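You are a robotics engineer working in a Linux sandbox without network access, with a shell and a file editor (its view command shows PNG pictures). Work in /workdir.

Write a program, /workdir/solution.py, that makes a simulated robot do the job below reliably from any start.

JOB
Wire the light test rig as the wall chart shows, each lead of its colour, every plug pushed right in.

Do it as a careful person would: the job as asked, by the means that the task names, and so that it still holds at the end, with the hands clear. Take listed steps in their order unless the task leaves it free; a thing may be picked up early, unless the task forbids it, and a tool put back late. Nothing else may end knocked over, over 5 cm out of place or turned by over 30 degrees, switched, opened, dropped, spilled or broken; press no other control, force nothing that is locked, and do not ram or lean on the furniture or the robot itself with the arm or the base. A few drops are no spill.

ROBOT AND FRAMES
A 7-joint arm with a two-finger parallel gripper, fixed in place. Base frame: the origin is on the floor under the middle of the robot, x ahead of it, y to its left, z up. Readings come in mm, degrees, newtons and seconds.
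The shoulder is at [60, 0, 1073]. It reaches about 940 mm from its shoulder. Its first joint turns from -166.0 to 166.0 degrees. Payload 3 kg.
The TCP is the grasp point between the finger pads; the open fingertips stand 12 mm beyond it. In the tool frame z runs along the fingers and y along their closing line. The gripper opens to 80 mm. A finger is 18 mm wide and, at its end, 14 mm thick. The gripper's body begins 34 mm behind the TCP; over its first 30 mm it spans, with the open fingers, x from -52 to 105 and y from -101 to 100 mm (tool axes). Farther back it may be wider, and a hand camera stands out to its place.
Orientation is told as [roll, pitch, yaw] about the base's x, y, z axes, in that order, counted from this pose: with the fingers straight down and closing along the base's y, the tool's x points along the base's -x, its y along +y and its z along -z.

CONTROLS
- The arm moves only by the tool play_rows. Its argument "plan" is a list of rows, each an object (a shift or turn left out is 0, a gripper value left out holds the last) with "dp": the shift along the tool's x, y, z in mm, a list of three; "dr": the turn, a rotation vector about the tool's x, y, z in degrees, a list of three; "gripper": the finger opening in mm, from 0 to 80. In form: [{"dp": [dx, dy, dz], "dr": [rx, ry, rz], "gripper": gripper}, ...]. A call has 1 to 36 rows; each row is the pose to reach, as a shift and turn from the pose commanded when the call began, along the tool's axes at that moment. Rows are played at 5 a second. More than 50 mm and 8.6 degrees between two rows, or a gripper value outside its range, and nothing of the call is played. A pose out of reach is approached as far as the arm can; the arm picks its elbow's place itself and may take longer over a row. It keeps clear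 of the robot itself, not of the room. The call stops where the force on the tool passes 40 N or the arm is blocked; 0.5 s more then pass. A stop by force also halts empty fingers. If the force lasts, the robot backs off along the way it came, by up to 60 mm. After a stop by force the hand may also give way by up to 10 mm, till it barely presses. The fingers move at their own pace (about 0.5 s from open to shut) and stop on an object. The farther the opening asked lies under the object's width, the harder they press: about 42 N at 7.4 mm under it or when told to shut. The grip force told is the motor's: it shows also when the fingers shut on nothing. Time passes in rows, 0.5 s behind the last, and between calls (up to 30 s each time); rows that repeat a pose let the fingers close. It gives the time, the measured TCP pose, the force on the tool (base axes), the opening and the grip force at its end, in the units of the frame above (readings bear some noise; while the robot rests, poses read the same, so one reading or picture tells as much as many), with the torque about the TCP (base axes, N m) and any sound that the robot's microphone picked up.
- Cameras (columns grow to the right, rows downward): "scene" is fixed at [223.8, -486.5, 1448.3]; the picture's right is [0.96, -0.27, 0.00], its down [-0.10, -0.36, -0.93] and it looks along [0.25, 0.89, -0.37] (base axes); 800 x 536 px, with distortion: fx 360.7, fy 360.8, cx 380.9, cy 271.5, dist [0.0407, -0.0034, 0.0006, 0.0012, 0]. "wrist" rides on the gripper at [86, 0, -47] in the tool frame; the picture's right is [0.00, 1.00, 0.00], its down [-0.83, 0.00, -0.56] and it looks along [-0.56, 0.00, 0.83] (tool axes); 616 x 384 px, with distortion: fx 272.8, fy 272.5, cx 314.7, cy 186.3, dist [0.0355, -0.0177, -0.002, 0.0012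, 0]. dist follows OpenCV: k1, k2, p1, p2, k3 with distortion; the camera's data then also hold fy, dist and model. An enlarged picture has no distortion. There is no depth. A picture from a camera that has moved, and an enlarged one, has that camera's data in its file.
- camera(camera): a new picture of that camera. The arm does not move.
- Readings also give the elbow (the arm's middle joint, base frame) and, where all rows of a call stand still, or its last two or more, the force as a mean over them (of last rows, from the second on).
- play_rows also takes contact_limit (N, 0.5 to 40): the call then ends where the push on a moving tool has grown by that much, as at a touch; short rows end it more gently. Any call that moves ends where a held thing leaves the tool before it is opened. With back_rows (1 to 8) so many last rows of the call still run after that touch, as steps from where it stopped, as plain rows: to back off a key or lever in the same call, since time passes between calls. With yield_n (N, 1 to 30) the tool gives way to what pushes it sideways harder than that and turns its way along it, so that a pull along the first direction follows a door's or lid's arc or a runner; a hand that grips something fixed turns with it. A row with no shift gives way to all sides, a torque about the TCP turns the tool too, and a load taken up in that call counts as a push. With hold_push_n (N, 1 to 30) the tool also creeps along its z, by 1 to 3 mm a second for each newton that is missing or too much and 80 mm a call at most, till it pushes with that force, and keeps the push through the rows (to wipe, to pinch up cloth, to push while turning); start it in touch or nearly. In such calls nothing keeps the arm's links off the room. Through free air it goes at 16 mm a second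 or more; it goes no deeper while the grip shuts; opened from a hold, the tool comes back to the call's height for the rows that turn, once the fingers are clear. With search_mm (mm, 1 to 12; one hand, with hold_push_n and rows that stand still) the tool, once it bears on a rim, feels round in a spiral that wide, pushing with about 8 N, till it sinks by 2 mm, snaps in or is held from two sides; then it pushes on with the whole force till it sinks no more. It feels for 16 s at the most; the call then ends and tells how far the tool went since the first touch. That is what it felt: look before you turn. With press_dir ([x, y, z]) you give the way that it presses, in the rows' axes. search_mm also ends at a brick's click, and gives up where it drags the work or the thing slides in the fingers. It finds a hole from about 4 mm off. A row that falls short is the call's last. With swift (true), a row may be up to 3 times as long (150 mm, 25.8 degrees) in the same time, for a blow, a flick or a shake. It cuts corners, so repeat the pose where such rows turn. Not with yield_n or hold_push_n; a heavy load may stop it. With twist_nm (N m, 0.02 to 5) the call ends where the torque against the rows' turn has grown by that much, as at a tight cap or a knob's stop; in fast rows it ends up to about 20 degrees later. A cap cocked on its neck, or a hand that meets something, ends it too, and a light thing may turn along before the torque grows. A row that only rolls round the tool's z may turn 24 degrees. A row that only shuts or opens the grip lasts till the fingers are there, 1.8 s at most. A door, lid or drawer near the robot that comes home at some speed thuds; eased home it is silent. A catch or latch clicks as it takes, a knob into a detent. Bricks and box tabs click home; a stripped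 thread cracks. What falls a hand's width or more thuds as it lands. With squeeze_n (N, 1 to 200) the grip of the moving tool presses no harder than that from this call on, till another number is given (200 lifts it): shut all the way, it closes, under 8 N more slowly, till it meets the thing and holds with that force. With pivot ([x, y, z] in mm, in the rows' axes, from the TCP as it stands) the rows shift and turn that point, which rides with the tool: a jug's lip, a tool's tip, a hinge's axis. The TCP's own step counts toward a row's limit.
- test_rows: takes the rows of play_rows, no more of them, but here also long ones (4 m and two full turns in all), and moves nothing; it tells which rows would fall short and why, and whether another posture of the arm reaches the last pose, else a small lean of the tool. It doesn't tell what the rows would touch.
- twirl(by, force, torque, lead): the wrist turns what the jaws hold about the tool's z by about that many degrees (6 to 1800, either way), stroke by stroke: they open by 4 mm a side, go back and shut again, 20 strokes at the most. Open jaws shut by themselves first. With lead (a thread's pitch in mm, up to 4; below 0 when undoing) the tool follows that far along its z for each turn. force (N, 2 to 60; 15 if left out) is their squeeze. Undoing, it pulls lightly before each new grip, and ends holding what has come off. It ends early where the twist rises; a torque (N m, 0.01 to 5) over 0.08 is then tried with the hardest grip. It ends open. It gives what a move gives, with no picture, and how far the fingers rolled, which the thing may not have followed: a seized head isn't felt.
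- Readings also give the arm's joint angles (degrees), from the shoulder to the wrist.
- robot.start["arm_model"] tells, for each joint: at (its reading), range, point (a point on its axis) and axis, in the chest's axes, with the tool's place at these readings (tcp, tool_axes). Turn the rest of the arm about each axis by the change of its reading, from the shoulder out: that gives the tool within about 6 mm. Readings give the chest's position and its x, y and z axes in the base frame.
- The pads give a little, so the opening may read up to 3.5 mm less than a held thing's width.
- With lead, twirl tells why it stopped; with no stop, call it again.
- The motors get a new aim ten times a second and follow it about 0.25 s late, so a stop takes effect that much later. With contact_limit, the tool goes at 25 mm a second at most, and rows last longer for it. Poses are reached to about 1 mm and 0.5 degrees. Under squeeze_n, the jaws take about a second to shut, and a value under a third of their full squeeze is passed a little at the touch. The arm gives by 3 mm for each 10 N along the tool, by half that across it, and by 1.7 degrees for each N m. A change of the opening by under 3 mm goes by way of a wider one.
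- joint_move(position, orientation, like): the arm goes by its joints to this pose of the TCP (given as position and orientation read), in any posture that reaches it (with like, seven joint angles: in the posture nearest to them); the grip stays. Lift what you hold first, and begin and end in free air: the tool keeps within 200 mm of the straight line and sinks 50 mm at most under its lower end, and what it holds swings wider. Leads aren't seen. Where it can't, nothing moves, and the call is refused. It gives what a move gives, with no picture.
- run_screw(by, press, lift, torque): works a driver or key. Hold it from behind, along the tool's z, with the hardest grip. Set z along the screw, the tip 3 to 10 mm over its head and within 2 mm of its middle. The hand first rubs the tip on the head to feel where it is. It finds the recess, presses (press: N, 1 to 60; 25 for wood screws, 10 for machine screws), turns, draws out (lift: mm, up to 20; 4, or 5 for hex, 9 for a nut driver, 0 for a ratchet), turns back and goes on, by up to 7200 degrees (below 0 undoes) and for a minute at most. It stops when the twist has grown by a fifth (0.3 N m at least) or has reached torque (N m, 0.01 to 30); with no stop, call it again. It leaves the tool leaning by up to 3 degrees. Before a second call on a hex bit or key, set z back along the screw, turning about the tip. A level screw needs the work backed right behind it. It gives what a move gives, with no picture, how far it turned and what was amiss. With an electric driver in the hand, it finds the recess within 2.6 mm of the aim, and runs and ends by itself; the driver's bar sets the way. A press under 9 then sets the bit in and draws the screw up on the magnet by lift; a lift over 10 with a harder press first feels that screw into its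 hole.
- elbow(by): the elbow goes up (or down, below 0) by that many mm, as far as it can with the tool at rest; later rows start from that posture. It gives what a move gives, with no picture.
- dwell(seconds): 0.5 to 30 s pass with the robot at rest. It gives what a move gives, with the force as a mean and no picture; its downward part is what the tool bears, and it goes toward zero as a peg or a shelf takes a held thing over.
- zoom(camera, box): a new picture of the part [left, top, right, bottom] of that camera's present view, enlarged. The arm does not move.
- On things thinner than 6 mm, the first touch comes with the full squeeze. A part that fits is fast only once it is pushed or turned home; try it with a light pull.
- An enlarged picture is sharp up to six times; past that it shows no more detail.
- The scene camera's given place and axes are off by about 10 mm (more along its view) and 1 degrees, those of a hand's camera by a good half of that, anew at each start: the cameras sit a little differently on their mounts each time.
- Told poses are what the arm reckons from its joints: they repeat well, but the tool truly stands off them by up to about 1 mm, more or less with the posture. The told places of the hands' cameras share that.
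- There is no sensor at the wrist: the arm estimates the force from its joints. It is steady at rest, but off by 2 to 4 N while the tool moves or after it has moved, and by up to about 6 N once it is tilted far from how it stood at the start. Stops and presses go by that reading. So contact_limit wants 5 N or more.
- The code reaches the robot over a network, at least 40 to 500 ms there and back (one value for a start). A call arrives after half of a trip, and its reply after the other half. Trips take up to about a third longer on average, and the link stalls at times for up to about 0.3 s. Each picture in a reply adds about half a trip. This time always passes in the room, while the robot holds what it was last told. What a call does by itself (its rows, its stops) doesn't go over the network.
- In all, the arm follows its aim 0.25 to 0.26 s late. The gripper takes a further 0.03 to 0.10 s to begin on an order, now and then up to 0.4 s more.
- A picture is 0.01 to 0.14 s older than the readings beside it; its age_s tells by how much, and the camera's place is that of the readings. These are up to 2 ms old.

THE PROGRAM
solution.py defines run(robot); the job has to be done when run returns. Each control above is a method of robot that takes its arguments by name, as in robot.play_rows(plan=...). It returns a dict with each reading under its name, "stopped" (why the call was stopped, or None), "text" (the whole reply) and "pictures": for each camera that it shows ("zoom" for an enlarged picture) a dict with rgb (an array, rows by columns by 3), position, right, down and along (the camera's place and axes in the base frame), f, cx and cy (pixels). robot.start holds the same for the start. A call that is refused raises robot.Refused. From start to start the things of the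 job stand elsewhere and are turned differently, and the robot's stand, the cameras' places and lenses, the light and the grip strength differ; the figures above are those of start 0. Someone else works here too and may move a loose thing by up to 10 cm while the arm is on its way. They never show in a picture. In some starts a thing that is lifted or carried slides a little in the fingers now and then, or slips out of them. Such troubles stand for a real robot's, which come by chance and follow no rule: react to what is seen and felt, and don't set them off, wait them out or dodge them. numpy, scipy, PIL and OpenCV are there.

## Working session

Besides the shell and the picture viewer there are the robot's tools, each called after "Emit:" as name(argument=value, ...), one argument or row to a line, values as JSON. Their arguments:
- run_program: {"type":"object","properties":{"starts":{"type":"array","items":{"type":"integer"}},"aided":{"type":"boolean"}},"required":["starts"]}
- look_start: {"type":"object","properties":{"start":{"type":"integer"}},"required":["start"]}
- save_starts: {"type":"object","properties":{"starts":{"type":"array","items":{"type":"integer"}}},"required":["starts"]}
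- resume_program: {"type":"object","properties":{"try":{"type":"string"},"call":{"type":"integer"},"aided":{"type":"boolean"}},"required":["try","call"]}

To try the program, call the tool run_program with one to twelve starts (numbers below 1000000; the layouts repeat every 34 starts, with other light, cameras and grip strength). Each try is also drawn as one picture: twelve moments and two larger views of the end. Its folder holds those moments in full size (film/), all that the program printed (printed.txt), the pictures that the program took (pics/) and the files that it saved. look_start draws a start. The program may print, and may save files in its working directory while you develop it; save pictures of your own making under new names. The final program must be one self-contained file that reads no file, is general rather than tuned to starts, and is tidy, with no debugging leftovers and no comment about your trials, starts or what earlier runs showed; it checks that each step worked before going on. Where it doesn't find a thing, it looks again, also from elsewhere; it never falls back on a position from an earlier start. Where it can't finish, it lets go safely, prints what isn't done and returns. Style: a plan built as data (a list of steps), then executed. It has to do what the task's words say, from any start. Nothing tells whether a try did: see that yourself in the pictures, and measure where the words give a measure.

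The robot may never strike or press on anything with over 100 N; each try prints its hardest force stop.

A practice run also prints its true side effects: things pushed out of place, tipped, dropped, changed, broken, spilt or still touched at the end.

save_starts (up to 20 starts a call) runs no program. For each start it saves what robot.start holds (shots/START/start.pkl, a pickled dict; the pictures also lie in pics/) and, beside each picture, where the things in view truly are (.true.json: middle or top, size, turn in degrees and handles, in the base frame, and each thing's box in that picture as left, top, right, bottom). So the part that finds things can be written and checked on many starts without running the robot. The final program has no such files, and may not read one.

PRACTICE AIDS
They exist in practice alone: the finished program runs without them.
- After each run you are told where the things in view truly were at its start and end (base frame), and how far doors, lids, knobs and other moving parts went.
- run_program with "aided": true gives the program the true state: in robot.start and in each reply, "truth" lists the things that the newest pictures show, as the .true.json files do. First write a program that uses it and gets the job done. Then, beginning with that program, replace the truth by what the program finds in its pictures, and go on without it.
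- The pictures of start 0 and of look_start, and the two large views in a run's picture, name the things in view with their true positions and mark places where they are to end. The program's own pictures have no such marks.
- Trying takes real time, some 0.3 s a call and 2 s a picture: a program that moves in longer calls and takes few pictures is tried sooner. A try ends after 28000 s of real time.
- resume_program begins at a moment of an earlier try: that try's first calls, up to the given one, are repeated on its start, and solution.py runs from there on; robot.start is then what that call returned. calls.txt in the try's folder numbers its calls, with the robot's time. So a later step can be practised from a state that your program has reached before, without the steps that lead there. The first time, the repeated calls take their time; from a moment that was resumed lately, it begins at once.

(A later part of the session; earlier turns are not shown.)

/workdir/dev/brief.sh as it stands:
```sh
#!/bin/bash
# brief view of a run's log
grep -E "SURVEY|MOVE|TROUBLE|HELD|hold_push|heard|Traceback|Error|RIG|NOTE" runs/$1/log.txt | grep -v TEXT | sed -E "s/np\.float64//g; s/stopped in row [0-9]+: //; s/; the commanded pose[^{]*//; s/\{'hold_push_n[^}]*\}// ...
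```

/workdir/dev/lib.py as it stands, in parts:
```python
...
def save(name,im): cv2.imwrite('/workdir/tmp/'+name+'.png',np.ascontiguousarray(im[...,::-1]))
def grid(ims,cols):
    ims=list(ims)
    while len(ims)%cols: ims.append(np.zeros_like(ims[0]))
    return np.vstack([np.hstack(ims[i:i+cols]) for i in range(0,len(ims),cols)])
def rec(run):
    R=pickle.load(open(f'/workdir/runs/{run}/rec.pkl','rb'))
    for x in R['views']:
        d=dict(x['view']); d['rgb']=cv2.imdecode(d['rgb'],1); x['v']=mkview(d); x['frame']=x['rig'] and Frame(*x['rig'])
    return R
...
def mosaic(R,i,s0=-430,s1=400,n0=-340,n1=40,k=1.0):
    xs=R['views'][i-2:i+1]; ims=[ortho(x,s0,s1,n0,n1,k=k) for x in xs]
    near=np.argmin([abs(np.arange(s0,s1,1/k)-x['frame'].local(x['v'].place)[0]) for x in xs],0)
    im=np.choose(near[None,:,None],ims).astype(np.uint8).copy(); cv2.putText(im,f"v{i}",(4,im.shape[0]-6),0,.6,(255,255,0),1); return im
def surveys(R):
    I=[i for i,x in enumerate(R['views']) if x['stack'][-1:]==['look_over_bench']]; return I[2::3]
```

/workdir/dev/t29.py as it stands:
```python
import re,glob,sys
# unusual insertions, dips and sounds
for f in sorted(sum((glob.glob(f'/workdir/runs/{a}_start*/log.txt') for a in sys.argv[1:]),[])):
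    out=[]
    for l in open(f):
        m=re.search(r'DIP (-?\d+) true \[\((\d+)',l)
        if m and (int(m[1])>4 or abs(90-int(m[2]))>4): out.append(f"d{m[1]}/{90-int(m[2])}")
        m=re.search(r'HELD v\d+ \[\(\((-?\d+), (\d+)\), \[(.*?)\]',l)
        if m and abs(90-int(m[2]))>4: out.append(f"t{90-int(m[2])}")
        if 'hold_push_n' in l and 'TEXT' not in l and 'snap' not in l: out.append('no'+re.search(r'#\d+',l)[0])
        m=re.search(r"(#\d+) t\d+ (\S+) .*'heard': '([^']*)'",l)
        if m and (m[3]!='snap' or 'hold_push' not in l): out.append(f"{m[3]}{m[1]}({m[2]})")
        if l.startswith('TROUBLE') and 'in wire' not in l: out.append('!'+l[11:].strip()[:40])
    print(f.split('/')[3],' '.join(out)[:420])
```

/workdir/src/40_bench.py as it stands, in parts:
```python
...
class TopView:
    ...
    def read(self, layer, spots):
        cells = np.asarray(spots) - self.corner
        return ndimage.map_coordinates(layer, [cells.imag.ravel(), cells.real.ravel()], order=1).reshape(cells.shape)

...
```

Emit:
run_program(
  starts=[134,139,141,146,147,158,160,161,162,164,166,168],
  aided=true,
)

```text
start 134: the program ran to its end; ended at 718 s after 333 calls; force stops 0; side effects: none; picture: runs/028_start134/film.png
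truly, at the start (base frame, mm): black test lead middle [250.0, 600.0, 743.0]; black barrel plug middle [151.0, 598.0, 747.0], turned 107.0 degrees; black barrel plug middle [166.0, 548.0, 747.0], turned 107.0 degrees; black test lead middle [360.0, 592.0, 743.0]; black barrel plug middle [276.0, 537.0, 747.0], turned 150.0 degrees; black barrel plug middle [321.0, 512.0, 747.0], turned 150.0 degrees; green test lead middle [589.0, 426.0, 775.0]; green barrel plug middle [508.0, 355.0, 747.0], turned 146.0 degrees; green barrel plug middle [551.0, 325.0, 747.0], turned 146.0 degrees; blue test lead middle [668.0, 294.0, 743.0]; blue barrel plug middle [583.0, 236.0, 747.0], turned 161.0 degrees; blue barrel plug middle [632.0, 220.0, 747.0], turned 161.0 degrees; red test lead middle [424.0, 376.0, 743.0]; red barrel plug middle [305.0, 361.0, 747.0], turned 110.0 degrees; red barrel plug middle [322.0, 312.0, 747.0], turned 109.0 degrees
truly, at the end (base frame, mm): black test lead middle [253.0, 630.0, 766.0]; black barrel plug middle [339.0, 672.0, 783.0], turned -45.0 degrees; black barrel plug middle [280.0, 732.0, 783.0], turned 114.0 degrees; black test lead middle [328.0, 560.0, 762.0]; black barrel plug middle [427.0, 585.0, 782.0], turned -47.0 degrees; black barrel plug middle [376.0, 636.0, 782.0], turned -45.0 degrees; green test lead middle [491.0, 401.0, 771.0]; green barrel plug middle [458.0, 554.0, 782.0], turned 135.0 degrees; green barrel plug middle [653.0, 359.0, 782.0], turned 135.0 degrees; blue test lead middle [550.0, 349.0, 769.0]; blue barrel plug middle [720.0, 292.0, 782.0], turned -46.0 degrees; blue barrel plug middle [489.0, 523.0, 782.0], turned -45.0 degrees; red test lead middle [472.0, 409.0, 768.0]; red barrel plug middle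 [585.0, 427.0, 783.0], turned -47.0 degrees; red barrel plug middle [521.0, 492.0, 782.0], turned -45.0 degrees
truly, parts that move: door lever turns from 0 (shut) to 40 (open) degrees: -0 at the start, -0 to -0 on the way, -0 at the end
The rig is wired as the chart shows.

start 139: the program ran to its end; ended at 727 s after 354 calls; force stops 0; side effects: none; picture: runs/028_start139/film.png
truly, at the start (base frame, mm): black test lead middle [168.0, 581.0, 743.0]; black barrel plug middle [82.0, 531.0, 747.0], turned 135.0 degrees; black barrel plug middle [119.0, 495.0, 747.0], turned 135.0 degrees; black test lead middle [380.0, 523.0, 743.0]; black barrel plug middle [295.0, 494.0, 747.0], turned 129.0 degrees; black barrel plug middle [328.0, 454.0, 747.0], turned 129.0 degrees; green test lead middle [464.0, 275.0, 743.0]; green barrel plug middle [358.0, 216.0, 747.0], turned 132.0 degrees; green barrel plug middle [393.0, 177.0, 747.0], turned 132.0 degrees; blue test lead middle [696.0, 130.0, 743.0]; blue barrel plug middle [584.0, 89.0, 747.0], turned 120.0 degrees; blue barrel plug middle [610.0, 44.0, 747.0], turned 120.0 degrees; red test lead middle [480.0, 375.0, 744.0]; red barrel plug middle [367.0, 333.0, 747.0], turned 122.0 degrees; red barrel plug middle [395.0, 290.0, 747.0], turned 122.0 degrees
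truly, at the end (base frame, mm): black test lead middle [246.0, 565.0, 762.0]; black barrel plug middle [340.0, 602.0, 782.0], turned -45.0 degrees; black barrel plug middle [280.0, 661.0, 782.0], turned -44.0 degrees; black test lead middle [374.0, 488.0, 778.0]; black barrel plug middle [376.0, 565.0, 782.0], turned -45.0 degrees; black barrel plug middle [427.0, 514.0, 782.0], turned -45.0 degrees; green test lead middle [496.0, 338.0, 765.0]; green barrel plug middle [653.0, 289.0, 782.0], turned -45.0 degrees; green barrel plug middle [458.0, 483.0, 782.0], turned -44.0 degrees; blue test lead middle [551.0, 277.0, 764.0]; blue barrel plug middle [489.0, 452.0, 782.0], turned -45.0 degrees; blue barrel plug middle [720.0, 221.0, 782.0], turned -44.0 degrees; red test lead middle [483.0, 299.0, 755.0]; red barrel plug middle [586.0, 356.0, 782.0], turned -45.0 degrees; red barrel plug middle [521.0, 421.0, 782.0], turned -45.0 degrees
truly, parts that move: door lever turns from 0 (shut) to 40 (open) degrees: -0 at the start, -0 to -0 on the way, -0 at the end
The rig is wired as the chart shows.

start 141: the program ran to its end; ended at 824 s after 374 calls; force stops 0; side effects: none; picture: runs/028_start141/film.png
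truly, at the start (base frame, mm): black test lead middle [256.0, 578.0, 743.0]; black barrel plug middle [158.0, 563.0, 747.0], turned 114.0 degrees; black barrel plug middle [179.0, 515.0, 747.0], turned 114.0 degrees; black test lead middle [388.0, 591.0, 743.0]; black barrel plug middle [323.0, 539.0, 747.0], turned 143.0 degrees; black barrel plug middle [364.0, 507.0, 747.0], turned 143.0 degrees; green test lead middle [544.0, 371.0, 746.0]; green barrel plug middle [446.0, 362.0, 747.0], turned 120.0 degrees; green barrel plug middle [472.0, 317.0, 747.0], turned 119.0 degrees; blue test lead middle [589.0, 281.0, 743.0]; blue barrel plug middle [498.0, 202.0, 747.0], turned 144.0 degrees; blue barrel plug middle [540.0, 171.0, 747.0], turned 144.0 degrees; red test lead middle [460.0, 486.0, 743.0]; red barrel plug middle [370.0, 420.0, 747.0], turned 159.0 degrees; red barrel plug middle [418.0, 402.0, 747.0], turned 159.0 degrees
truly, at the end (base frame, mm): black test lead middle [247.0, 634.0, 763.0]; black barrel plug middle [339.0, 672.0, 783.0], turned -45.0 degrees; black barrel plug middle [280.0, 732.0, 782.0], turned -45.0 degrees; black test lead middle [349.0, 547.0, 769.0]; black barrel plug middle [427.0, 585.0, 782.0], turned -45.0 degrees; black barrel plug middle [376.0, 636.0, 782.0], turned -45.0 degrees; green test lead middle [551.0, 426.0, 764.0]; green barrel plug middle [652.0, 359.0, 781.0], turned -46.0 degrees; green barrel plug middle [458.0, 554.0, 782.0], turned -45.0 degrees; blue test lead middle [585.0, 391.0, 766.0]; blue barrel plug middle [489.0, 523.0, 782.0], turned -45.0 degrees; blue barrel plug middle [720.0, 292.0, 782.0], turned -45.0 degrees; red test lead middle [500.0, 480.0, 767.0]; red barrel plug middle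 [521.0, 492.0, 782.0], turned -45.0 degrees; red barrel plug middle [585.0, 427.0, 782.0], turned -46.0 degrees
truly, parts that move: door lever turns from 0 (shut) to 40 (open) degrees: -0 at the start, -0 to -0 on the way, -0 at the end
The rig is wired as the chart shows.

start 146: the program ran to its end; ended at 589 s after 299 calls; force stops 0; side effects: none; picture: runs/028_start146/film.png
truly, at the start (base frame, mm): black test lead middle [248.0, 731.0, 743.0]; black barrel plug middle [186.0, 671.0, 747.0], turned 156.0 degrees; black barrel plug middle [233.0, 649.0, 747.0], turned 156.0 degrees; black test lead middle [277.0, 538.0, 743.0]; black barrel plug middle [184.0, 501.0, 747.0], turned 127.0 degrees; black barrel plug middle [215.0, 459.0, 747.0], turned 127.0 degrees; green test lead middle [550.0, 411.0, 743.0]; green barrel plug middle [455.0, 357.0, 747.0], turned 156.0 degrees; green barrel plug middle [502.0, 336.0, 747.0], turned 156.0 degrees; blue test lead middle [650.0, 309.0, 743.0]; blue barrel plug middle [567.0, 284.0, 747.0], turned 129.0 degrees; blue barrel plug middle [599.0, 244.0, 747.0], turned 129.0 degrees; red test lead middle [420.0, 462.0, 743.0]; red barrel plug middle [299.0, 467.0, 747.0], turned 100.0 degrees; red barrel plug middle [308.0, 416.0, 747.0], turned 100.0 degrees
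truly, at the end (base frame, mm): black test lead middle [231.0, 671.0, 774.0]; black barrel plug middle [245.0, 767.0, 782.0], turned -45.0 degrees; black barrel plug middle [304.0, 708.0, 782.0], turned 135.0 degrees; black test lead middle [302.0, 579.0, 763.0]; black barrel plug middle [392.0, 620.0, 782.0], turned -45.0 degrees; black barrel plug middle [341.0, 671.0, 782.0], turned -46.0 degrees; green test lead middle [506.0, 459.0, 756.0]; green barrel plug middle [617.0, 395.0, 782.0], turned -45.0 degrees; green barrel plug middle [423.0, 589.0, 782.0], turned -45.0 degrees; blue test lead middle [521.0, 392.0, 755.0]; blue barrel plug middle [684.0, 328.0, 782.0], turned -47.0 degrees; blue barrel plug middle [454.0, 558.0, 782.0], turned -45.0 degrees; red test lead middle [445.0, 463.0, 763.0]; red barrel plug middle [550.0, 462.0, 782.0], turned -45.0 degrees; red barrel plug middle [485.0, 527.0, 782.0], turned -45.0 degrees
The rig is wired as the chart shows.

start 147: the program ran to its end; ended at 808 s after 355 calls; force stops 0; side effects: none; picture: runs/028_start147/film.png
truly, at the start (base frame, mm): black test lead middle [267.0, 650.0, 744.0]; black barrel plug middle [180.0, 603.0, 747.0], turned 133.0 degrees; black barrel plug middle [215.0, 565.0, 747.0], turned 133.0 degrees; black test lead middle [235.0, 559.0, 743.0]; black barrel plug middle [159.0, 494.0, 747.0], turned 146.0 degrees; black barrel plug middle [202.0, 465.0, 747.0], turned 146.0 degrees; green test lead middle [451.0, 450.0, 744.0]; green barrel plug middle [406.0, 341.0, 747.0], turned 167.0 degrees; green barrel plug middle [447.0, 328.0, 747.0], turned 172.0 degrees; blue test lead middle [580.0, 307.0, 743.0]; blue barrel plug middle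 [530.0, 197.0, 747.0], turned 168.0 degrees; blue barrel plug middle [581.0, 186.0, 747.0], turned 168.0 degrees; red test lead middle [425.0, 416.0, 743.0]; red barrel plug middle [306.0, 409.0, 747.0], turned 111.0 degrees; red barrel plug middle [319.0, 357.0, 747.0], turned 104.0 degrees
truly, at the end (base frame, mm): black test lead middle [253.0, 659.0, 761.0]; black barrel plug middle [304.0, 708.0, 782.0], turned -45.0 degrees; black barrel plug middle [245.0, 767.0, 782.0], turned -44.0 degrees; black test lead middle [289.0, 612.0, 766.0]; black barrel plug middle [392.0, 620.0, 782.0], turned -45.0 degrees; black barrel plug middle [341.0, 671.0, 782.0], turned 134.0 degrees; green test lead middle [481.0, 455.0, 765.0]; green barrel plug middle [617.0, 395.0, 782.0], turned -46.0 degrees; green barrel plug middle [423.0, 589.0, 782.0], turned -45.0 degrees; blue test lead middle [529.0, 397.0, 763.0]; blue barrel plug middle [454.0, 558.0, 782.0], turned -45.0 degrees; blue barrel plug middle [685.0, 327.0, 782.0], turned -45.0 degrees; red test lead middle [477.0, 454.0, 758.0]; red barrel plug middle [550.0, 462.0, 782.0], turned -45.0 degrees; red barrel plug middle [485.0, 527.0, 782.0], turned -45.0 degrees
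truly, parts that move: door lever turns from 0 (shut) to 40 (open) degrees: -0 at the start, -0 to -0 on the way, -0 at the end
The rig is wired as the chart shows.

start 158: the program ran to its end; ended at 700 s after 316 calls; force stops 0; side effects: none; picture: runs/028_start158/film.png
truly, at the start (base frame, mm): black test lead middle [181.0, 721.0, 744.0]; black barrel plug middle [85.0, 693.0, 747.0], turned 122.0 degrees; black barrel plug middle [114.0, 650.0, 747.0], turned 122.0 degrees; black test lead middle [235.0, 687.0, 744.0]; black barrel plug middle [163.0, 625.0, 747.0], turned 147.0 degrees; black barrel plug middle [200.0, 590.0, 747.0], turned 148.0 degrees; green test lead middle [465.0, 334.0, 743.0]; green barrel plug middle [349.0, 301.0, 747.0], turned 118.0 degrees; green barrel plug middle [373.0, 256.0, 747.0], turned 118.0 degrees; blue test lead middle [586.0, 283.0, 743.0]; blue barrel plug middle [469.0, 253.0, 747.0], turned 117.0 degrees; blue barrel plug middle [492.0, 207.0, 747.0], turned 117.0 degrees; red test lead middle [385.0, 567.0, 743.0]; red barrel plug middle [271.0, 539.0, 747.0], turned 142.0 degrees; red barrel plug middle [311.0, 508.0, 747.0], turned 142.0 degrees
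truly, at the end (base frame, mm): black test lead middle [218.0, 702.0, 770.0]; black barrel plug middle [269.0, 743.0, 782.0], turned 135.0 degrees; black barrel plug middle [209.0, 802.0, 783.0], turned -46.0 degrees; black test lead middle [277.0, 639.0, 762.0]; black barrel plug middle [356.0, 656.0, 783.0], turned -45.0 degrees; black barrel plug middle [306.0, 706.0, 782.0], turned 135.0 degrees; green test lead middle [431.0, 450.0, 761.0]; green barrel plug middle [582.0, 430.0, 782.0], turned -45.0 degrees; green barrel plug middle [388.0, 624.0, 782.0], turned 135.0 degrees; blue test lead middle [480.0, 421.0, 764.0]; blue barrel plug middle [419.0, 593.0, 782.0], turned -45.0 degrees; blue barrel plug middle [649.0, 363.0, 782.0], turned -45.0 degrees; red test lead middle [421.0, 487.0, 758.0]; red barrel plug middle [450.0, 562.0, 782.0], turned -45.0 degrees; red barrel plug middle [515.0, 497.0, 782.0], turned -45.0 degrees
truly, parts that move: door lever turns from 0 (shut) to 40 (open) degrees: -0 at the start, -0 to -0 on the way, -0 at the end
The rig is wired as the chart shows.

start 160: the program ran to its end; ended at 1232 s after 502 calls; force stops 0; side effects: none; picture: runs/028_start160/film.png
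truly, at the start (base frame, mm): black test lead middle [354.0, 688.0, 743.0]; black barrel plug middle [316.0, 611.0, 747.0], turned 153.0 degrees; black barrel plug middle [362.0, 588.0, 747.0], turned 153.0 degrees; black test lead middle [404.0, 586.0, 743.0]; black barrel plug middle [337.0, 509.0, 747.0], turned 158.0 degrees; black barrel plug middle [385.0, 490.0, 747.0], turned 158.0 degrees; green test lead middle [633.0, 367.0, 743.0]; green barrel plug middle [541.0, 309.0, 747.0], turned 121.0 degrees; green barrel plug middle [568.0, 265.0, 747.0], turned 121.0 degrees; blue test lead middle [778.0, 192.0, 743.0]; blue barrel plug middle [673.0, 162.0, 747.0], turned 100.0 degrees; blue barrel plug middle [682.0, 111.0, 747.0], turned 100.0 degrees; red test lead middle [550.0, 494.0, 743.0]; red barrel plug middle [470.0, 477.0, 747.0], turned 109.0 degrees; red barrel plug middle [486.0, 428.0, 747.0], turned 109.0 degrees
truly, at the end (base frame, mm): black test lead middle [374.0, 675.0, 771.0]; black barrel plug middle [351.0, 732.0, 782.0], turned -45.0 degrees; black barrel plug middle [410.0, 672.0, 783.0], turned -47.0 degrees; black test lead middle [405.0, 546.0, 762.0]; black barrel plug middle [498.0, 585.0, 782.0], turned -45.0 degrees; black barrel plug middle [447.0, 636.0, 782.0], turned -45.0 degrees; green test lead middle [563.0, 386.0, 756.0]; green barrel plug middle [724.0, 359.0, 782.0], turned -45.0 degrees; green barrel plug middle [529.0, 554.0, 782.0], turned -45.0 degrees; blue test lead middle [627.0, 350.0, 772.0]; blue barrel plug middle [560.0, 523.0, 782.0], turned -45.0 degrees; blue barrel plug middle [791.0, 292.0, 782.0], turned -44.0 degrees; red test lead middle [565.0, 458.0, 766.0]; red barrel plug middle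 [591.0, 491.0, 782.0], turned -45.0 degrees; red barrel plug middle [656.0, 426.0, 782.0], turned -45.0 degrees
truly, parts that move: door lever turns from 0 (shut) to 40 (open) degrees: -0 at the start, -0 to -0 on the way, -0 at the end
black lead from supply OUT to dimmer IN: the plug did not snap in; looking again
black lead from supply OUT to dimmer IN: the plug did not snap in; looking again
The rig is wired as the chart shows.

start 161: the program ran to its end; ended at 851 s after 367 calls; force stops 0; side effects: none; picture: runs/028_start161/film.png
truly, at the start (base frame, mm): black test lead middle [166.0, 680.0, 744.0]; black barrel plug middle [69.0, 651.0, 747.0], turned 122.0 degrees; black barrel plug middle [100.0, 608.0, 747.0], turned 120.0 degrees; black test lead middle [255.0, 687.0, 743.0]; black barrel plug middle [184.0, 624.0, 747.0], turned 153.0 degrees; black barrel plug middle [219.0, 592.0, 747.0], turned 144.0 degrees; green test lead middle [483.0, 354.0, 743.0]; green barrel plug middle [377.0, 296.0, 747.0], turned 131.0 degrees; green barrel plug middle [411.0, 257.0, 747.0], turned 131.0 degrees; blue test lead middle [612.0, 381.0, 786.0]; blue barrel plug middle [523.0, 340.0, 747.0], turned 128.0 degrees; blue barrel plug middle [564.0, 299.0, 747.0], turned 134.0 degrees; red test lead middle [400.0, 479.0, 743.0]; red barrel plug middle [288.0, 433.0, 747.0], turned 125.0 degrees; red barrel plug middle [317.0, 390.0, 747.0], turned 125.0 degrees
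truly, at the end (base frame, mm): black test lead middle [211.0, 696.0, 761.0]; black barrel plug middle [269.0, 743.0, 782.0], turned -43.0 degrees; black barrel plug middle [210.0, 803.0, 782.0], turned 135.0 degrees; black test lead middle [286.0, 655.0, 767.0]; black barrel plug middle [357.0, 656.0, 782.0], turned -45.0 degrees; black barrel plug middle [306.0, 706.0, 782.0], turned 137.0 degrees; green test lead middle [416.0, 455.0, 757.0]; green barrel plug middle [582.0, 430.0, 781.0], turned -45.0 degrees; green barrel plug middle [388.0, 624.0, 782.0], turned -45.0 degrees; blue test lead middle [499.0, 457.0, 786.0]; blue barrel plug middle [649.0, 363.0, 782.0], turned 135.0 degrees; blue barrel plug middle [419.0, 593.0, 782.0], turned -32.0 degrees; red test lead middle [425.0, 438.0, 777.0]; red barrel plug middle [515.0, 497.0, 782.0], turned -45.0 degrees; red barrel plug middle [450.0, 562.0, 782.0], turned 135.0 degrees
truly, parts that move: door lever turns from 0 (shut) to 40 (open) degrees: -0 at the start, -0 to -0 on the way, -0 at the end
The rig is wired as the chart shows.

start 162: the program ran to its end; ended at 815 s after 347 calls; force stops 0; side effects: none; picture: runs/028_start162/film.png
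truly, at the start (base frame, mm): black test lead middle [188.0, 641.0, 743.0]; black barrel plug middle [102.0, 590.0, 747.0], turned 136.0 degrees; black barrel plug middle [139.0, 554.0, 747.0], turned 136.0 degrees; black test lead middle [415.0, 608.0, 743.0]; black barrel plug middle [315.0, 619.0, 747.0], turned 99.0 degrees; black barrel plug middle [325.0, 568.0, 747.0], turned 99.0 degrees; green test lead middle [613.0, 429.0, 743.0]; green barrel plug middle [550.0, 365.0, 747.0], turned 171.0 degrees; green barrel plug middle [601.0, 357.0, 747.0], turned 171.0 degrees; blue test lead middle [656.0, 243.0, 743.0]; blue barrel plug middle [588.0, 143.0, 747.0], turned 158.0 degrees; blue barrel plug middle [636.0, 124.0, 747.0], turned 158.0 degrees; red test lead middle [476.0, 537.0, 743.0]; red barrel plug middle [373.0, 485.0, 747.0], turned 169.0 degrees; red barrel plug middle [424.0, 475.0, 747.0], turned 169.0 degrees
truly, at the end (base frame, mm): black test lead middle [281.0, 671.0, 763.0]; black barrel plug middle [375.0, 708.0, 783.0], turned -45.0 degrees; black barrel plug middle [315.0, 767.0, 782.0], turned -45.0 degrees; black test lead middle [373.0, 579.0, 762.0]; black barrel plug middle [463.0, 620.0, 782.0], turned -45.0 degrees; black barrel plug middle [412.0, 671.0, 782.0], turned -45.0 degrees; green test lead middle [583.0, 490.0, 759.0]; green barrel plug middle [494.0, 589.0, 783.0], turned -44.0 degrees; green barrel plug middle [688.0, 395.0, 782.0], turned -45.0 degrees; blue test lead middle [599.0, 389.0, 763.0]; blue barrel plug middle [525.0, 558.0, 782.0], turned -45.0 degrees; blue barrel plug middle [756.0, 327.0, 782.0], turned -43.0 degrees; red test lead middle [530.0, 438.0, 759.0]; red barrel plug middle [556.0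, 527.0, 782.0], turned -45.0 degrees; red barrel plug middle [621.0, 462.0, 783.0], turned -44.0 degrees
The rig is wired as the chart shows.

start 164: the program ran to its end; ended at 778 s after 319 calls; force stops 0; side effects: none; picture: runs/028_start164/film.png
truly, at the start (base frame, mm): black test lead middle [170.0, 621.0, 743.0]; black barrel plug middle [123.0, 534.0, 747.0], turned 167.0 degrees; black barrel plug middle [173.0, 522.0, 747.0], turned 167.0 degrees; black test lead middle [333.0, 551.0, 743.0]; black barrel plug middle [268.0, 478.0, 747.0], turned 158.0 degrees; black barrel plug middle [316.0, 459.0, 747.0], turned 158.0 degrees; green test lead middle [528.0, 346.0, 743.0]; green barrel plug middle [445.0, 269.0, 747.0], turned 167.0 degrees; green barrel plug middle [495.0, 257.0, 747.0], turned 167.0 degrees; blue test lead middle [651.0, 234.0, 743.0]; blue barrel plug middle [601.0, 147.0, 747.0], turned 145.0 degrees; blue barrel plug middle [644.0, 118.0, 747.0], turned 145.0 degrees; red test lead middle [426.0, 429.0, 743.0]; red barrel plug middle [334.0, 366.0, 747.0], turned 125.0 degrees; red barrel plug middle [364.0, 324.0, 747.0], turned 125.0 degrees
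truly, at the end (base frame, mm): black test lead middle [214.0, 598.0, 762.0]; black barrel plug middle [304.0, 637.0, 782.0], turned -45.0 degrees; black barrel plug middle [245.0, 697.0, 782.0], turned -45.0 degrees; black test lead middle [303.0, 512.0, 762.0]; black barrel plug middle [392.0, 550.0, 782.0], turned -45.0 degrees; black barrel plug middle [341.0, 600.0, 783.0], turned -44.0 degrees; green test lead middle [456.0, 350.0, 754.0]; green barrel plug middle [617.0, 324.0, 781.0], turned -46.0 degrees; green barrel plug middle [423.0, 518.0, 782.0], turned -44.0 degrees; blue test lead middle [534.0, 328.0, 775.0]; blue barrel plug middle [454.0, 487.0, 782.0], turned -45.0 degrees; blue barrel plug middle [685.0, 257.0, 782.0], turned -45.0 degrees; red test lead middle [484.0, 322.0, 777.0]; red barrel plug middle [550.0, 391.0, 782.0], turned -45.0 degrees; red barrel plug middle [485.0, 456.0, 782.0], turned 135.0 degrees
truly, parts that move: door lever turns from 0 (shut) to 40 (open) degrees: -0 at the start, -0 to -0 on the way, -0 at the end
The rig is wired as the chart shows.

start 166: the program ran to its end; ended at 892 s after 396 calls; force stops 0; side effects: none; picture: runs/028_start166/film.png
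truly, at the start (base frame, mm): black test lead middle [281.0, 668.0, 743.0]; black barrel plug middle [206.0, 615.0, 747.0], turned 131.0 degrees; black barrel plug middle [240.0, 576.0, 747.0], turned 131.0 degrees; black test lead middle [264.0, 530.0, 743.0]; black barrel plug middle [204.0, 451.0, 747.0], turned 158.0 degrees; black barrel plug middle [252.0, 432.0, 747.0], turned 158.0 degrees; green test lead middle [595.0, 266.0, 743.0]; green barrel plug middle [479.0, 276.0, 747.0], turned 97.0 degrees; green barrel plug middle [478.0, 223.0, 747.0], turned 102.0 degrees; blue test lead middle [619.0, 236.0, 743.0]; blue barrel plug middle [549.0, 139.0, 747.0], turned 157.0 degrees; blue barrel plug middle [593.0, 117.0, 747.0], turned 154.0 degrees; red test lead middle [507.0, 419.0, 743.0]; red barrel plug middle [386.0, 420.0, 747.0], turned 103.0 degrees; red barrel plug middle [398.0, 369.0, 747.0], turned 102.0 degrees
truly, at the end (base frame, mm): black test lead middle [264.0, 628.0, 762.0]; black barrel plug middle [340.0, 673.0, 782.0], turned -45.0 degrees; black barrel plug middle [280.0, 732.0, 783.0], turned -33.0 degrees; black test lead middle [340.0, 542.0, 762.0]; black barrel plug middle [427.0, 585.0, 782.0], turned -45.0 degrees; black barrel plug middle [376.0, 636.0, 782.0], turned -45.0 degrees; green test lead middle [533.0, 408.0, 778.0]; green barrel plug middle [653.0, 359.0, 782.0], turned 135.0 degrees; green barrel plug middle [459.0, 554.0, 782.0], turned -44.0 degrees; blue test lead middle [566.0, 369.0, 771.0]; blue barrel plug middle [489.0, 522.0, 783.0], turned -43.0 degrees; blue barrel plug middle [720.0, 292.0, 782.0], turned -45.0 degrees; red test lead middle [494.0, 361.0, 759.0]; red barrel plug middle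 [586.0, 427.0, 782.0], turned -45.0 degrees; red barrel plug middle [521.0, 491.0, 782.0], turned 136.0 degrees
truly, parts that move: door lever turns from 0 (shut) to 40 (open) degrees: -0 at the start, -0 to -0 on the way, -0 at the end
The rig is wired as the chart shows.

start 168: the program ran to its end; ended at 713 s after 333 calls; force stops 0; side effects: none; picture: runs/028_start168/film.png
truly, at the start (base frame, mm): black test lead middle [250.0, 600.0, 743.0]; black barrel plug middle [151.0, 598.0, 747.0], turned 107.0 degrees; black barrel plug middle [166.0, 548.0, 747.0], turned 107.0 degrees; black test lead middle [360.0, 592.0, 743.0]; black barrel plug middle [276.0, 537.0, 747.0], turned 150.0 degrees; black barrel plug middle [321.0, 512.0, 747.0], turned 150.0 degrees; green test lead middle [589.0, 426.0, 775.0]; green barrel plug middle [508.0, 355.0, 747.0], turned 146.0 degrees; green barrel plug middle [551.0, 325.0, 747.0], turned 146.0 degrees; blue test lead middle [668.0, 294.0, 743.0]; blue barrel plug middle [583.0, 236.0, 747.0], turned 161.0 degrees; blue barrel plug middle [632.0, 220.0, 747.0], turned 161.0 degrees; red test lead middle [424.0, 376.0, 743.0]; red barrel plug middle [305.0, 361.0, 747.0], turned 110.0 degrees; red barrel plug middle [322.0, 312.0, 747.0], turned 109.0 degrees
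truly, at the end (base frame, mm): black test lead middle [253.0, 630.0, 766.0]; black barrel plug middle [340.0, 672.0, 783.0], turned -44.0 degrees; black barrel plug middle [280.0, 732.0, 782.0], turned 139.0 degrees; black test lead middle [330.0, 558.0, 762.0]; black barrel plug middle [427.0, 585.0, 782.0], turned -45.0 degrees; black barrel plug middle [376.0, 636.0, 782.0], turned -45.0 degrees; green test lead middle [501.0, 415.0, 770.0]; green barrel plug middle [458.0, 553.0, 783.0], turned 145.0 degrees; green barrel plug middle [653.0, 359.0, 782.0], turned -45.0 degrees; blue test lead middle [563.0, 357.0, 770.0]; blue barrel plug middle [720.0, 292.0, 782.0], turned -45.0 degrees; blue barrel plug middle [489.0, 522.0, 784.0], turned -47.0 degrees; red test lead middle [478.0, 409.0, 769.0]; red barrel plug middle [586.0, 427.0, 782.0], turned -45.0 degrees; red barrel plug middle [521.0, 491.0, 782.0], turned -45.0 degrees
truly, parts that move: door lever turns from 0 (shut) to 40 (open) degrees: -0 at the start, -0 to -0 on the way, -0 at the end
The rig is wired as the chart shows.
```

```bash
cd /workdir; python3 dev/t29.py 028 | cut -c1-220 | tail -40; dev/brief.sh 028_start160 190 | grep -v "^  v" | grep -B9 -A12 TROUBLE | head -75
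```

```text
028_start134 
028_start139 no#198
028_start141 no#235 no#236 t-10 no#242 no#347 no#362
028_start146 
028_start147 d10/10 d6/7
028_start158 d28/30 t5
028_start160 no#90 no#91 no#98 no#99 t14 no#106 no#107 !insert the plug did not snap in !lay_down the hand did not get where it w d-6/14 t14 no#135 no#136 t5 no#142 no#143 t15 no#149 no#150 !insert the plug did not snap 
028_start161 t-11 no#302 no#303 t-18 no#310 no#311 t-9 no#331
028_start162 
028_start164 
028_start166 
028_start168 d6/3 d10/15 t6
   HELD v26 [((0, 91), [-0.0, 12.8, -8.4])]
   #90 t201 insert/push_in play10  at -254.8,-26.9,56.0 w12.6 f[ 1. -8. -2.]   {'went': [4.3, 2.1, 6.0]}
   #91 t218 insert/push_in play10  at -257.9,-24.9,55.7 w12.2 f[-0. -8. -2.]   {'went': [-0.8, 3.5, -0.3]}
   HELD v27 [((0, 88), [-0.5, 11.2, -10.2])]
   #98 t235 insert/push_in play10  at -256.6,-27.1,50.8 w12.6 f[ 2. -9. -0.]  sank{'went': [4.0, 4.5, 3.9]}
   #99 t252 insert/push_in play10  at -255.7,-24.5,55.4 w12.6 f[ 1. -8. -1.]   {'went': [2.5, 1.4, 4.8]}
   HELD v28 [((3, 76), [-0.4, 6.7, -13.4])]
   #106 t275 insert/push_in play10  at -253.9,-11.8,53.5 w12.6 f[ 2. -9. -0.]  sank{'went': [13.3, 10.9, 3.8]}
   #107 t292 insert/push_in play10  at -251.6,-11.0,58.5 w12.6 f[ 1. -8. -1.]   {'went': [1.9, -1.7, 5.5]}
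TROUBLE in insert the plug did not snap in
TROUBLE in lay_down the hand did not get where it was sent
SURVEY v31 k(-312,-153)@-78:1.09 k(-191,-181)@-158:1.37 k(-144,-160)@-158:1.47 r(-76,-110)@151:1.32 r(-30,-133)@155:1.33 g(93,-178)@163:1.45 g(144,-190)@170:1.43 b(291,-189)@144:1.36 b(333,-
MOVE dimmer IN PLUG cost 0.00 swing 78 k(-312,-153)@-78 f1 (-6,0) a0 k0 g6 l0.7 d0.0
   HELD v34 [((7, 76), [-0.1, 3.0, -4.7])]
   #135 t362 insert/push_in play10  at -256.6,-19.5,52.8 w12.9 f[  1. -10.  -1.]  sank{'went': [1.4, 2.4, 1.4]}
   #136 t371 insert/push_in play10  at -256.9,-19.0,54.0 w12.9 f[  1. -10.  -0.]  sank{'went': [0.2, 0.5, 1.3]}
   HELD v35 [((3, 85), [-0.3, 3.1, -3.5])]
   #142 t398 insert/push_in play10  at -255.9,-18.5,47.5 w13.3 f[ -0. -10.   1.]  sank{'went': [2.0, 2.0, -0.1]}
   #143 t415 insert/push_in play10  at -256.0,-18.1,48.7 w13.3 f[ 1. -8. -1.]   {'went': [0.2, 0.5, 1.1]}
   HELD v36 [((8, 75), [-0.5, 2.2, -4.9])]
   #149 t433 insert/push_in play10  at -255.5,-19.3,53.9 w12.9 f[  0. -10.  -0.]  sank{'went': [2.6, 2.0, 3.7]}
   #150 t450 insert/push_in play10  at -256.2,-18.9,55.3 w13.3 f[ 1. -9. -1.]   {'went': [-0.2, 0.7, 1.4]}
TROUBLE in insert the plug did not snap in
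SURVEY v39 k(-321,-129)@-104:1.08 k(-192,-181)@-158:1.41 k(-144,-160)@-157:1.50 r(-76,-110)@152:1.31 r(-29,-133)@156:1.31 g(93,-178)@163:1.45 g(143,-190)@167:1.40 b(291,-189)@144:1.35 b(333,
MOVE dimmer IN SHIFT cost 3.08 swing 104 k(-321,-129)@-104 f-1 (0,0) a0 k0 g4.5 l0.7 d0.0
SURVEY v43 k(-352,-167)@-111:1.44 k(-192,-181)@-157:1.42 k(-144,-160)@-157:1.48 r(-76,-109)@152:1.32 r(-30,-133)@155:1.32 g(93,-178)@163:1.44 g(143,-190)@167:1.42 b(291,-189)@144:1.37 b(333,
MOVE dimmer IN PLUG cost 3.93 swing 111 k(-352,-167)@-111 f1 (-6,0) a-16 k-20 g6 l4.7 d0.0
SURVEY v47 k(-303,-191)@-71:1.36 k(-191,-180)@-159:1.47 k(-143,-161)@-158:1.51 r(-76,-110)@152:1.33 r(-29,-133)@156:1.34 g(93,-178)@163:1.44 g(143,-190)@167:1.42 b(291,-188)@144:1.36 b(333,-
MOVE dimmer IN PLUG cost 0.26 swing 71 k(-303,-191)@-71 f1 (-6,0) a0 k0 g3 l0.7 d0.0
   HELD v50 [((-2, 87), [-0.0, 3.8, -7.0])]
   #220 t613 insert/push_in play10  at -255.8,-17.0,49.8 w12.9 f[ 1. -9. -1.]  sank{'went': [3.6, 3.2, 0.0], 'heard': 'snap'}
SURVEY v53 k(-192,-181)@-157:1.40 k(-144,-161)@-158:1.49 r(-76,-110)@152:1.31 r(-30,-133)@155:1.32 g(93,-178)@163:1.47 g(143,-190)@167:1.40 b(291,-189)@144:1.35 b(333,-219)@148:1.38 | IN sup
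MOVE red IN SHIFT cost 1.57 swing -152 r(-76,-110)@152 f1 (0,0) a0 k0 g4.5 l0.7 d0.0
SURVEY v57 k(-191,-180)@-158:1.46 k(-144,-160)@-158:1.48 r(-85,-168)@127:1.33 r(-29,-133)@153:1.35 g(94,-177)@166:1.42 g(143,-190)@167:1.41 b(291,-189)@144:1.35 b(333,-219)@148:1.37 | IN sup
MOVE splitter C PLUG cost 0.00 swing -127 r(-85,-168)@127 f1 (-6,0) a0 k0 g6 l0.7 d0.0
```

```bash
cd /workdir && sed -n '/SURVEY v13/,/SURVEY v31/p' runs/028_start160/log.txt | grep -v TEXT | sed -E 's/q\[[^]]*\]//' | cut -c1-200 | grep -v look_over | head -80; cat > dev/t37.py <<'E'
exec(open('/workdir/dev/lib.py').read())
R=rec('028_start160')
A=[mosaic(R,i,-418,-118,-300,30,k=1.2) for i in surveys(R)[1:9]]
save('b',grid(A,4))
save('a',grid([cv2.resize(R['views'][i]['v'].rgb,(616,384)) for i in (24,26,27,28,32,34)],3))
E
python3 dev/t37.py
```

```text
SURVEY v13 k(-279,-123)@-162:1.45 k(-229,-106)@-163:1.37 k(-192,-180)@-158:1.40 k(-143,-160)@-157:1.50 r(-76,-110)@152:1.31 r(-29,-133)@155:1.33 g(93,-178)@164:1.46 g(143,-190)@167:1.43 b(291,-188)@14
RIG Frame(origin=array([600.63054713, 500.62373514, 740.19103114]), heading=np.float64(44.97568495374718)) [-0.91 -0.03 -1.27 -0.14 -0.04  0.09]
NOTE order ['dimmer IN', 'red IN', 'splitter IN', 'green IN', 'blue IN']
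MOVE supply OUT PLUG cost 0.60 swing -198 k(-279,-123)@-162 f1 (-6,0) a-8 k10 g6 l0.7 d0.0
   #32 t61 look_closer play23  at -251.9,-161.2,198.7 w79.9 f[ 2. -1. -0.]   
   #33 t64 look_closer play9  at -250.1,-175.8,166.8 w79.9 f[ 1. -0.  0.]   
   #34 t66 look_closer join0 {'position': [299.5, 553.3, 907.0], 'orientation': [0.0, 8.3, -107.0], 'like': [66.58177174895664, 0.0, 0.0, 119.4, 0.0, 40.1, -186.41822825104336]} at -250.7,-175.8,167.3
   #36 t69 look_closer/look_from_aside play6  at -368.0,-239.8,165.8 w79.9 f[ 0. -1. -2.]   
   DIP -4 true [(90, 6.8)] base 135
  v15 MOVE supply OUT PLUG cost 0.60 swing -199 k(-278,-124)@-161 f1 (-6,0) a-8 k10 g6 l0.7 d0
   #38 t72 pick play11  at -288.7,-122.3,38.7 w45.1 f[ 0. -1. -2.]   
   #39 t75 pick play11 {'contact_limit': 7} at -287.7,-122.4,15.0 w45.1 f[-2. -1.  0.]   
   #40 t77 pick play4  at -287.7,-122.4,15.1 w12.9 f[-2. -1.  0.]   
   #41 t79 pick play7  at -287.1,-122.7,45.9 w12.9 f[-1. -1. -1.]   
   #42 t85 insert/push_in/carry play26  at -318.9,-150.0,115.3 w12.9 f[ 1. -2. -1.]   
   #43 t88 insert/push_in/carry play9  at -340.4,-83.9,115.3 w12.9 f[ 1. -1. -1.]   
   #44 t90 insert/push_in play8  at -340.0,-41.5,49.1 w12.9 f[ 1. -2.  1.]   
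   HELD v16 [((1, 91), [-0.8, 6.5, -8.3])]
   #46 t93 insert/push_in play13 {'contact_limit': 6} at -339.5,-26.3,49.3 w12.9 f[ 1.  1. -1.]  stopped in row 8: the force on the tool changed by as much as was asked; the commanded pose now lies on
   #47 t97 insert/push_in play10 {'hold_push_n': 20, 'search_mm': 5} at -339.8,-19.8,50.1 w12.9 f[  2. -12.  -0.]  stopped in row 10: it sank and bears again, or is held from two sides; the commanded 
   #48 t99 insert/let_go play4  at -339.8,-19.8,50.2 w24.1 f[ 1. -3. -2.]   
   #49 t100 insert/let_go/rise play3  at -340.0,-31.6,68.0 w24.1 f[ 2. -1. -1.]   
   #50 t102 insert/let_go/rise play4  at -339.9,-31.6,67.9 w54.0 f[ 2. -0. -1.]   
   #51 t104 insert/let_go/rise play5  at -339.7,-50.2,164.5 w54.0 f[ 2. -1. -1.]   
SURVEY v19 k(-229,-111)@-166:1.11 k(-192,-181)@-158:1.37 k(-144,-160)@-157:1.47 r(-76,-110)@153:1.32 r(-29,-132)@156:1.34 g(93,-178)@164:1.44 g(143,-190)@167:1.41 b(291,-188)@144:1.36 b(333,-218)@148:
MOVE dimmer IN SHIFT cost 2.31 swing 166 k(-229,-111)@-166 f-1 (0,0) a0 k0 g4.5 l4.7 d0.0
   #59 t119 look_closer play15  at -244.8,-53.2,167.5 w79.9 f[ 1. -0. -1.]   
  v20 MOVE dimmer IN SHIFT cost 2.56 swing 166 k(-230,-113)@-166 f-1 (0,0) a0 k0 g4.5 l4.7 d0.0
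   #61 t122 pick play9  at -229.8,-112.4,41.4 w22.9 f[ 1.  0. -1.]   
   #62 t125 pick play11 {'contact_limit': 7} at -231.0,-113.1,16.5 w22.9 f[-0.  1. -0.]   
   #63 t127 pick play4  at -231.0,-113.1,16.6 w12.6 f[ 0.  0. -0.]   
   #64 t129 pick play9  at -237.4,-84.4,49.1 w12.6 f[ 2. -1. -3.]   
   #65 t135 lay_down/carry play25  at -283.2,-117.8,114.3 w12.6 f[ 2. -1. -2.]   
   #66 t137 lay_down play6  at -282.9,-118.5,35.2 w12.6 f[ 0. -1. -1.]   
   #67 t139 lay_down play9 {'contact_limit': 7} at -283.4,-117.4,17.1 w12.6 f[ 0. -2. -0.]   
   #68 t141 lay_down/let_go play4  at -283.3,-117.3,17.2 w23.7 f[ 0. -2. -0.]   
   #69 t142 lay_down/let_go/rise play3  at -283.4,-117.7,35.1 w23.7 f[ 1. -2. -2.]   
   #70 t144 lay_down/let_go/rise play4  at -283.4,-117.7,35.0 w53.6 f[ 1. -2. -2.]   
   #71 t146 lay_down/let_go/rise play6  at -283.3,-117.6,165.3 w53.6 f[ 1. -1. -2.]   
SURVEY v23 k(-281,-123)@-94:1.43 k(-192,-180)@-159:1.45 k(-144,-160)@-157:1.49 r(-76,-110)@153:1.32 r(-30,-132)@155:1.32 g(93,-178)@163:1.44 g(144,-190)@170:1.46 b(291,-189)@144:1.34 b(333,-219)@148:1
MOVE dimmer IN PLUG cost 1.20 swing 94 k(-281,-123)@-94 f1 (-6,0) a-16 k20 g6 l0.7 d0.0
   #78 t163 look_closer play14  at -224.0,-106.1,167.7 w79.5 f[ 1.  1. -2.]   
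   #80 t165 look_closer/look_from_aside play6  at -185.5,-235.8,167.8 w79.5 f[-0. -0. -1.]   
   DIP -2 true [(90, 6.8)] base 135
  v25 MOVE dimmer IN PLUG cost 1.20 swing 95 k(-280,-123)@-95 f1 (-6,0) a-16 k20 g6 l0.7 d0
   #82 t168 pick play11  at -282.6,-137.7,37.9 w65.5 f[-1.  0. -0.]   
   #83 t171 pick play10 {'contact_limit': 7} at -281.8,-138.0,15.6 w65.5 f[0. 0. 0.]   
   #84 t173 pick play4  at -281.7,-138.0,15.7 w12.6 f[ 0.  0. -0.]   
   #85 t175 pick play7  at -281.9,-138.2,46.1 w12.6 f[ 0.  1. -3.]   
   #86 t179 insert/push_in/carry play17  at -255.9,-82.9,115.6 w12.6 f[ 2. -0. -0.]   
   #87 t182 insert/push_in play8  at -256.0,-40.7,49.2 w12.6 f[ 1. -1.  1.]   
   HELD v26 [((0, 91), [-0.0, 12.8, -8.4])]
   #89 t184 insert/push_in play13 {'contact_limit': 6} at -256.0,-31.6,49.7 w12.6 f[ 0. -0. -2.]  stopped in row 5: the force on the tool changed by as much as was asked; the commanded pose now lies o
   #90 t201 insert/push_in play10 {'hold_push_n': 20, 'search_mm': 5} at -254.8,-26.9,56.0 w12.6 f[ 1. -8. -2.]   {'the tool went since the first touch': [4.3, 2.1, 6.0]}
   #91 t218 insert/push_in play10 {'hold_push_n': 26, 'search_mm': 5} at -257.9,-24.9,55.7 w12.2 f[-0. -8. -2.]   {'the tool went since the first touch': [-0.8, 3.5, -0.3]}
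   #92 t220 insert/push_in play6  at -252.5,-59.9,55.7 w12.6 f[ 1.  1. -2.]   
   #93 t222 insert/push_in play3  at -255.5,-63.6,48.9 w12.6 f[ 3. -1. -1.]   
   #94 t225 insert/push_in/carry play14  at -255.7,-84.8,115.6 w12.6 f[ 3. -1. -2.]   
   #95 t228 insert/push_in play8  at -255.5,-41.9,46.0 w12.6 f[ 1. -0. -1.]   
   HELD v27 [((0, 88), [-0.5, 11.2, -10.2])]
   #97 t230 insert/push_in play13 {'contact_limit': 6} at -256.2,-33.5,46.6 w12.6 f[ 1. -3. -1.]  stopped in row 6: the force on the tool changed by as much as was asked; the commanded pose now lies o
   #98 t235 insert/push_in play10 {'hold_push_n': 20, 'search_mm': 5} at -256.6,-27.1,50.8 w12.6 f[ 2. -9. -0.]  stopped in row 10: it sank and bears again, or is held from two sides; the commanded po
   #99 t252 insert/push_in play10 {'hold_push_n': 26, 'search_mm': 5} at -255.7,-24.5,55.4 w12.6 f[ 1. -8. -1.]   {'the tool went since the first touch': [2.5, 1.4, 4.8]}
   #100 t254 insert/push_in play7  at -250.7,-61.1,49.4 w12.6 f[ 1.  1. -1.]   
   #101 t256 insert/push_in play3  at -255.3,-65.0,46.1 w12.6 f[ 4.  1. -1.]   
   #102 t259 insert/push_in/carry play14  at -256.3,-83.8,114.6 w12.6 f[ 1. -0. -0.]   
   #103 t262 insert/push_in play8  at -255.6,-40.2,50.2 w12.6 f[ 1. -2. -0.]   
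   HELD v28 [((3, 76), [-0.4, 6.7, -13.4])]
   #105 t264 insert/push_in play13 {'contact_limit': 6} at -255.7,-29.1,49.7 w12.6 f[ 2. -2. -1.]  stopped in row 7: the force on the tool changed by as much as was asked; the commanded pose now lies 
   #106 t275 insert/push_in play10 {'hold_push_n': 20, 'search_mm': 5} at -253.9,-11.8,53.5 w12.6 f[ 2. -9. -0.]  stopped in row 10: it sank and bears again, or is held from two sides; the commanded p
   #107 t292 insert/push_in play10 {'hold_push_n': 26, 'search_mm': 5} at -251.6,-11.0,58.5 w12.6 f[ 1. -8. -1.]   {'the tool went since the first touch': [1.9, -1.7, 5.5]}
   #108 t294 insert/push_in play8  at -252.4,-60.7,49.9 w12.6 f[ 1.  1. -0.]   
   #109 t296 insert/push_in play3  at -256.4,-63.2,49.5 w12.6 f[ 2.  1. -0.]   
TROUBLE in insert the plug did not snap in
   #110 t299 recover/lay_down/carry play12  at -314.1,-170.1,115.4 w12.6 f[ 3.  1. -1.]   
   #111 t301 recover/lay_down play6  at -317.5,-169.5,39.6 w12.9 f[ 2. -7. 14.]   
   #112 t302 recover/lay_down play3  at -311.8,-167.3,25.8 w12.9 f[-0. -1.  3.]   
TROUBLE in lay_down the hand did not get where it was sent
   #113 t304 recover/let_go play4  at -311.8,-167.4,25.8 w23.7 f[ 0. -0. -0.]   
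   #114 t305 recover/let_go/rise play3  at -311.5,-167.8,43.2 w23.7 f[ 2. -1. -3.]   
```

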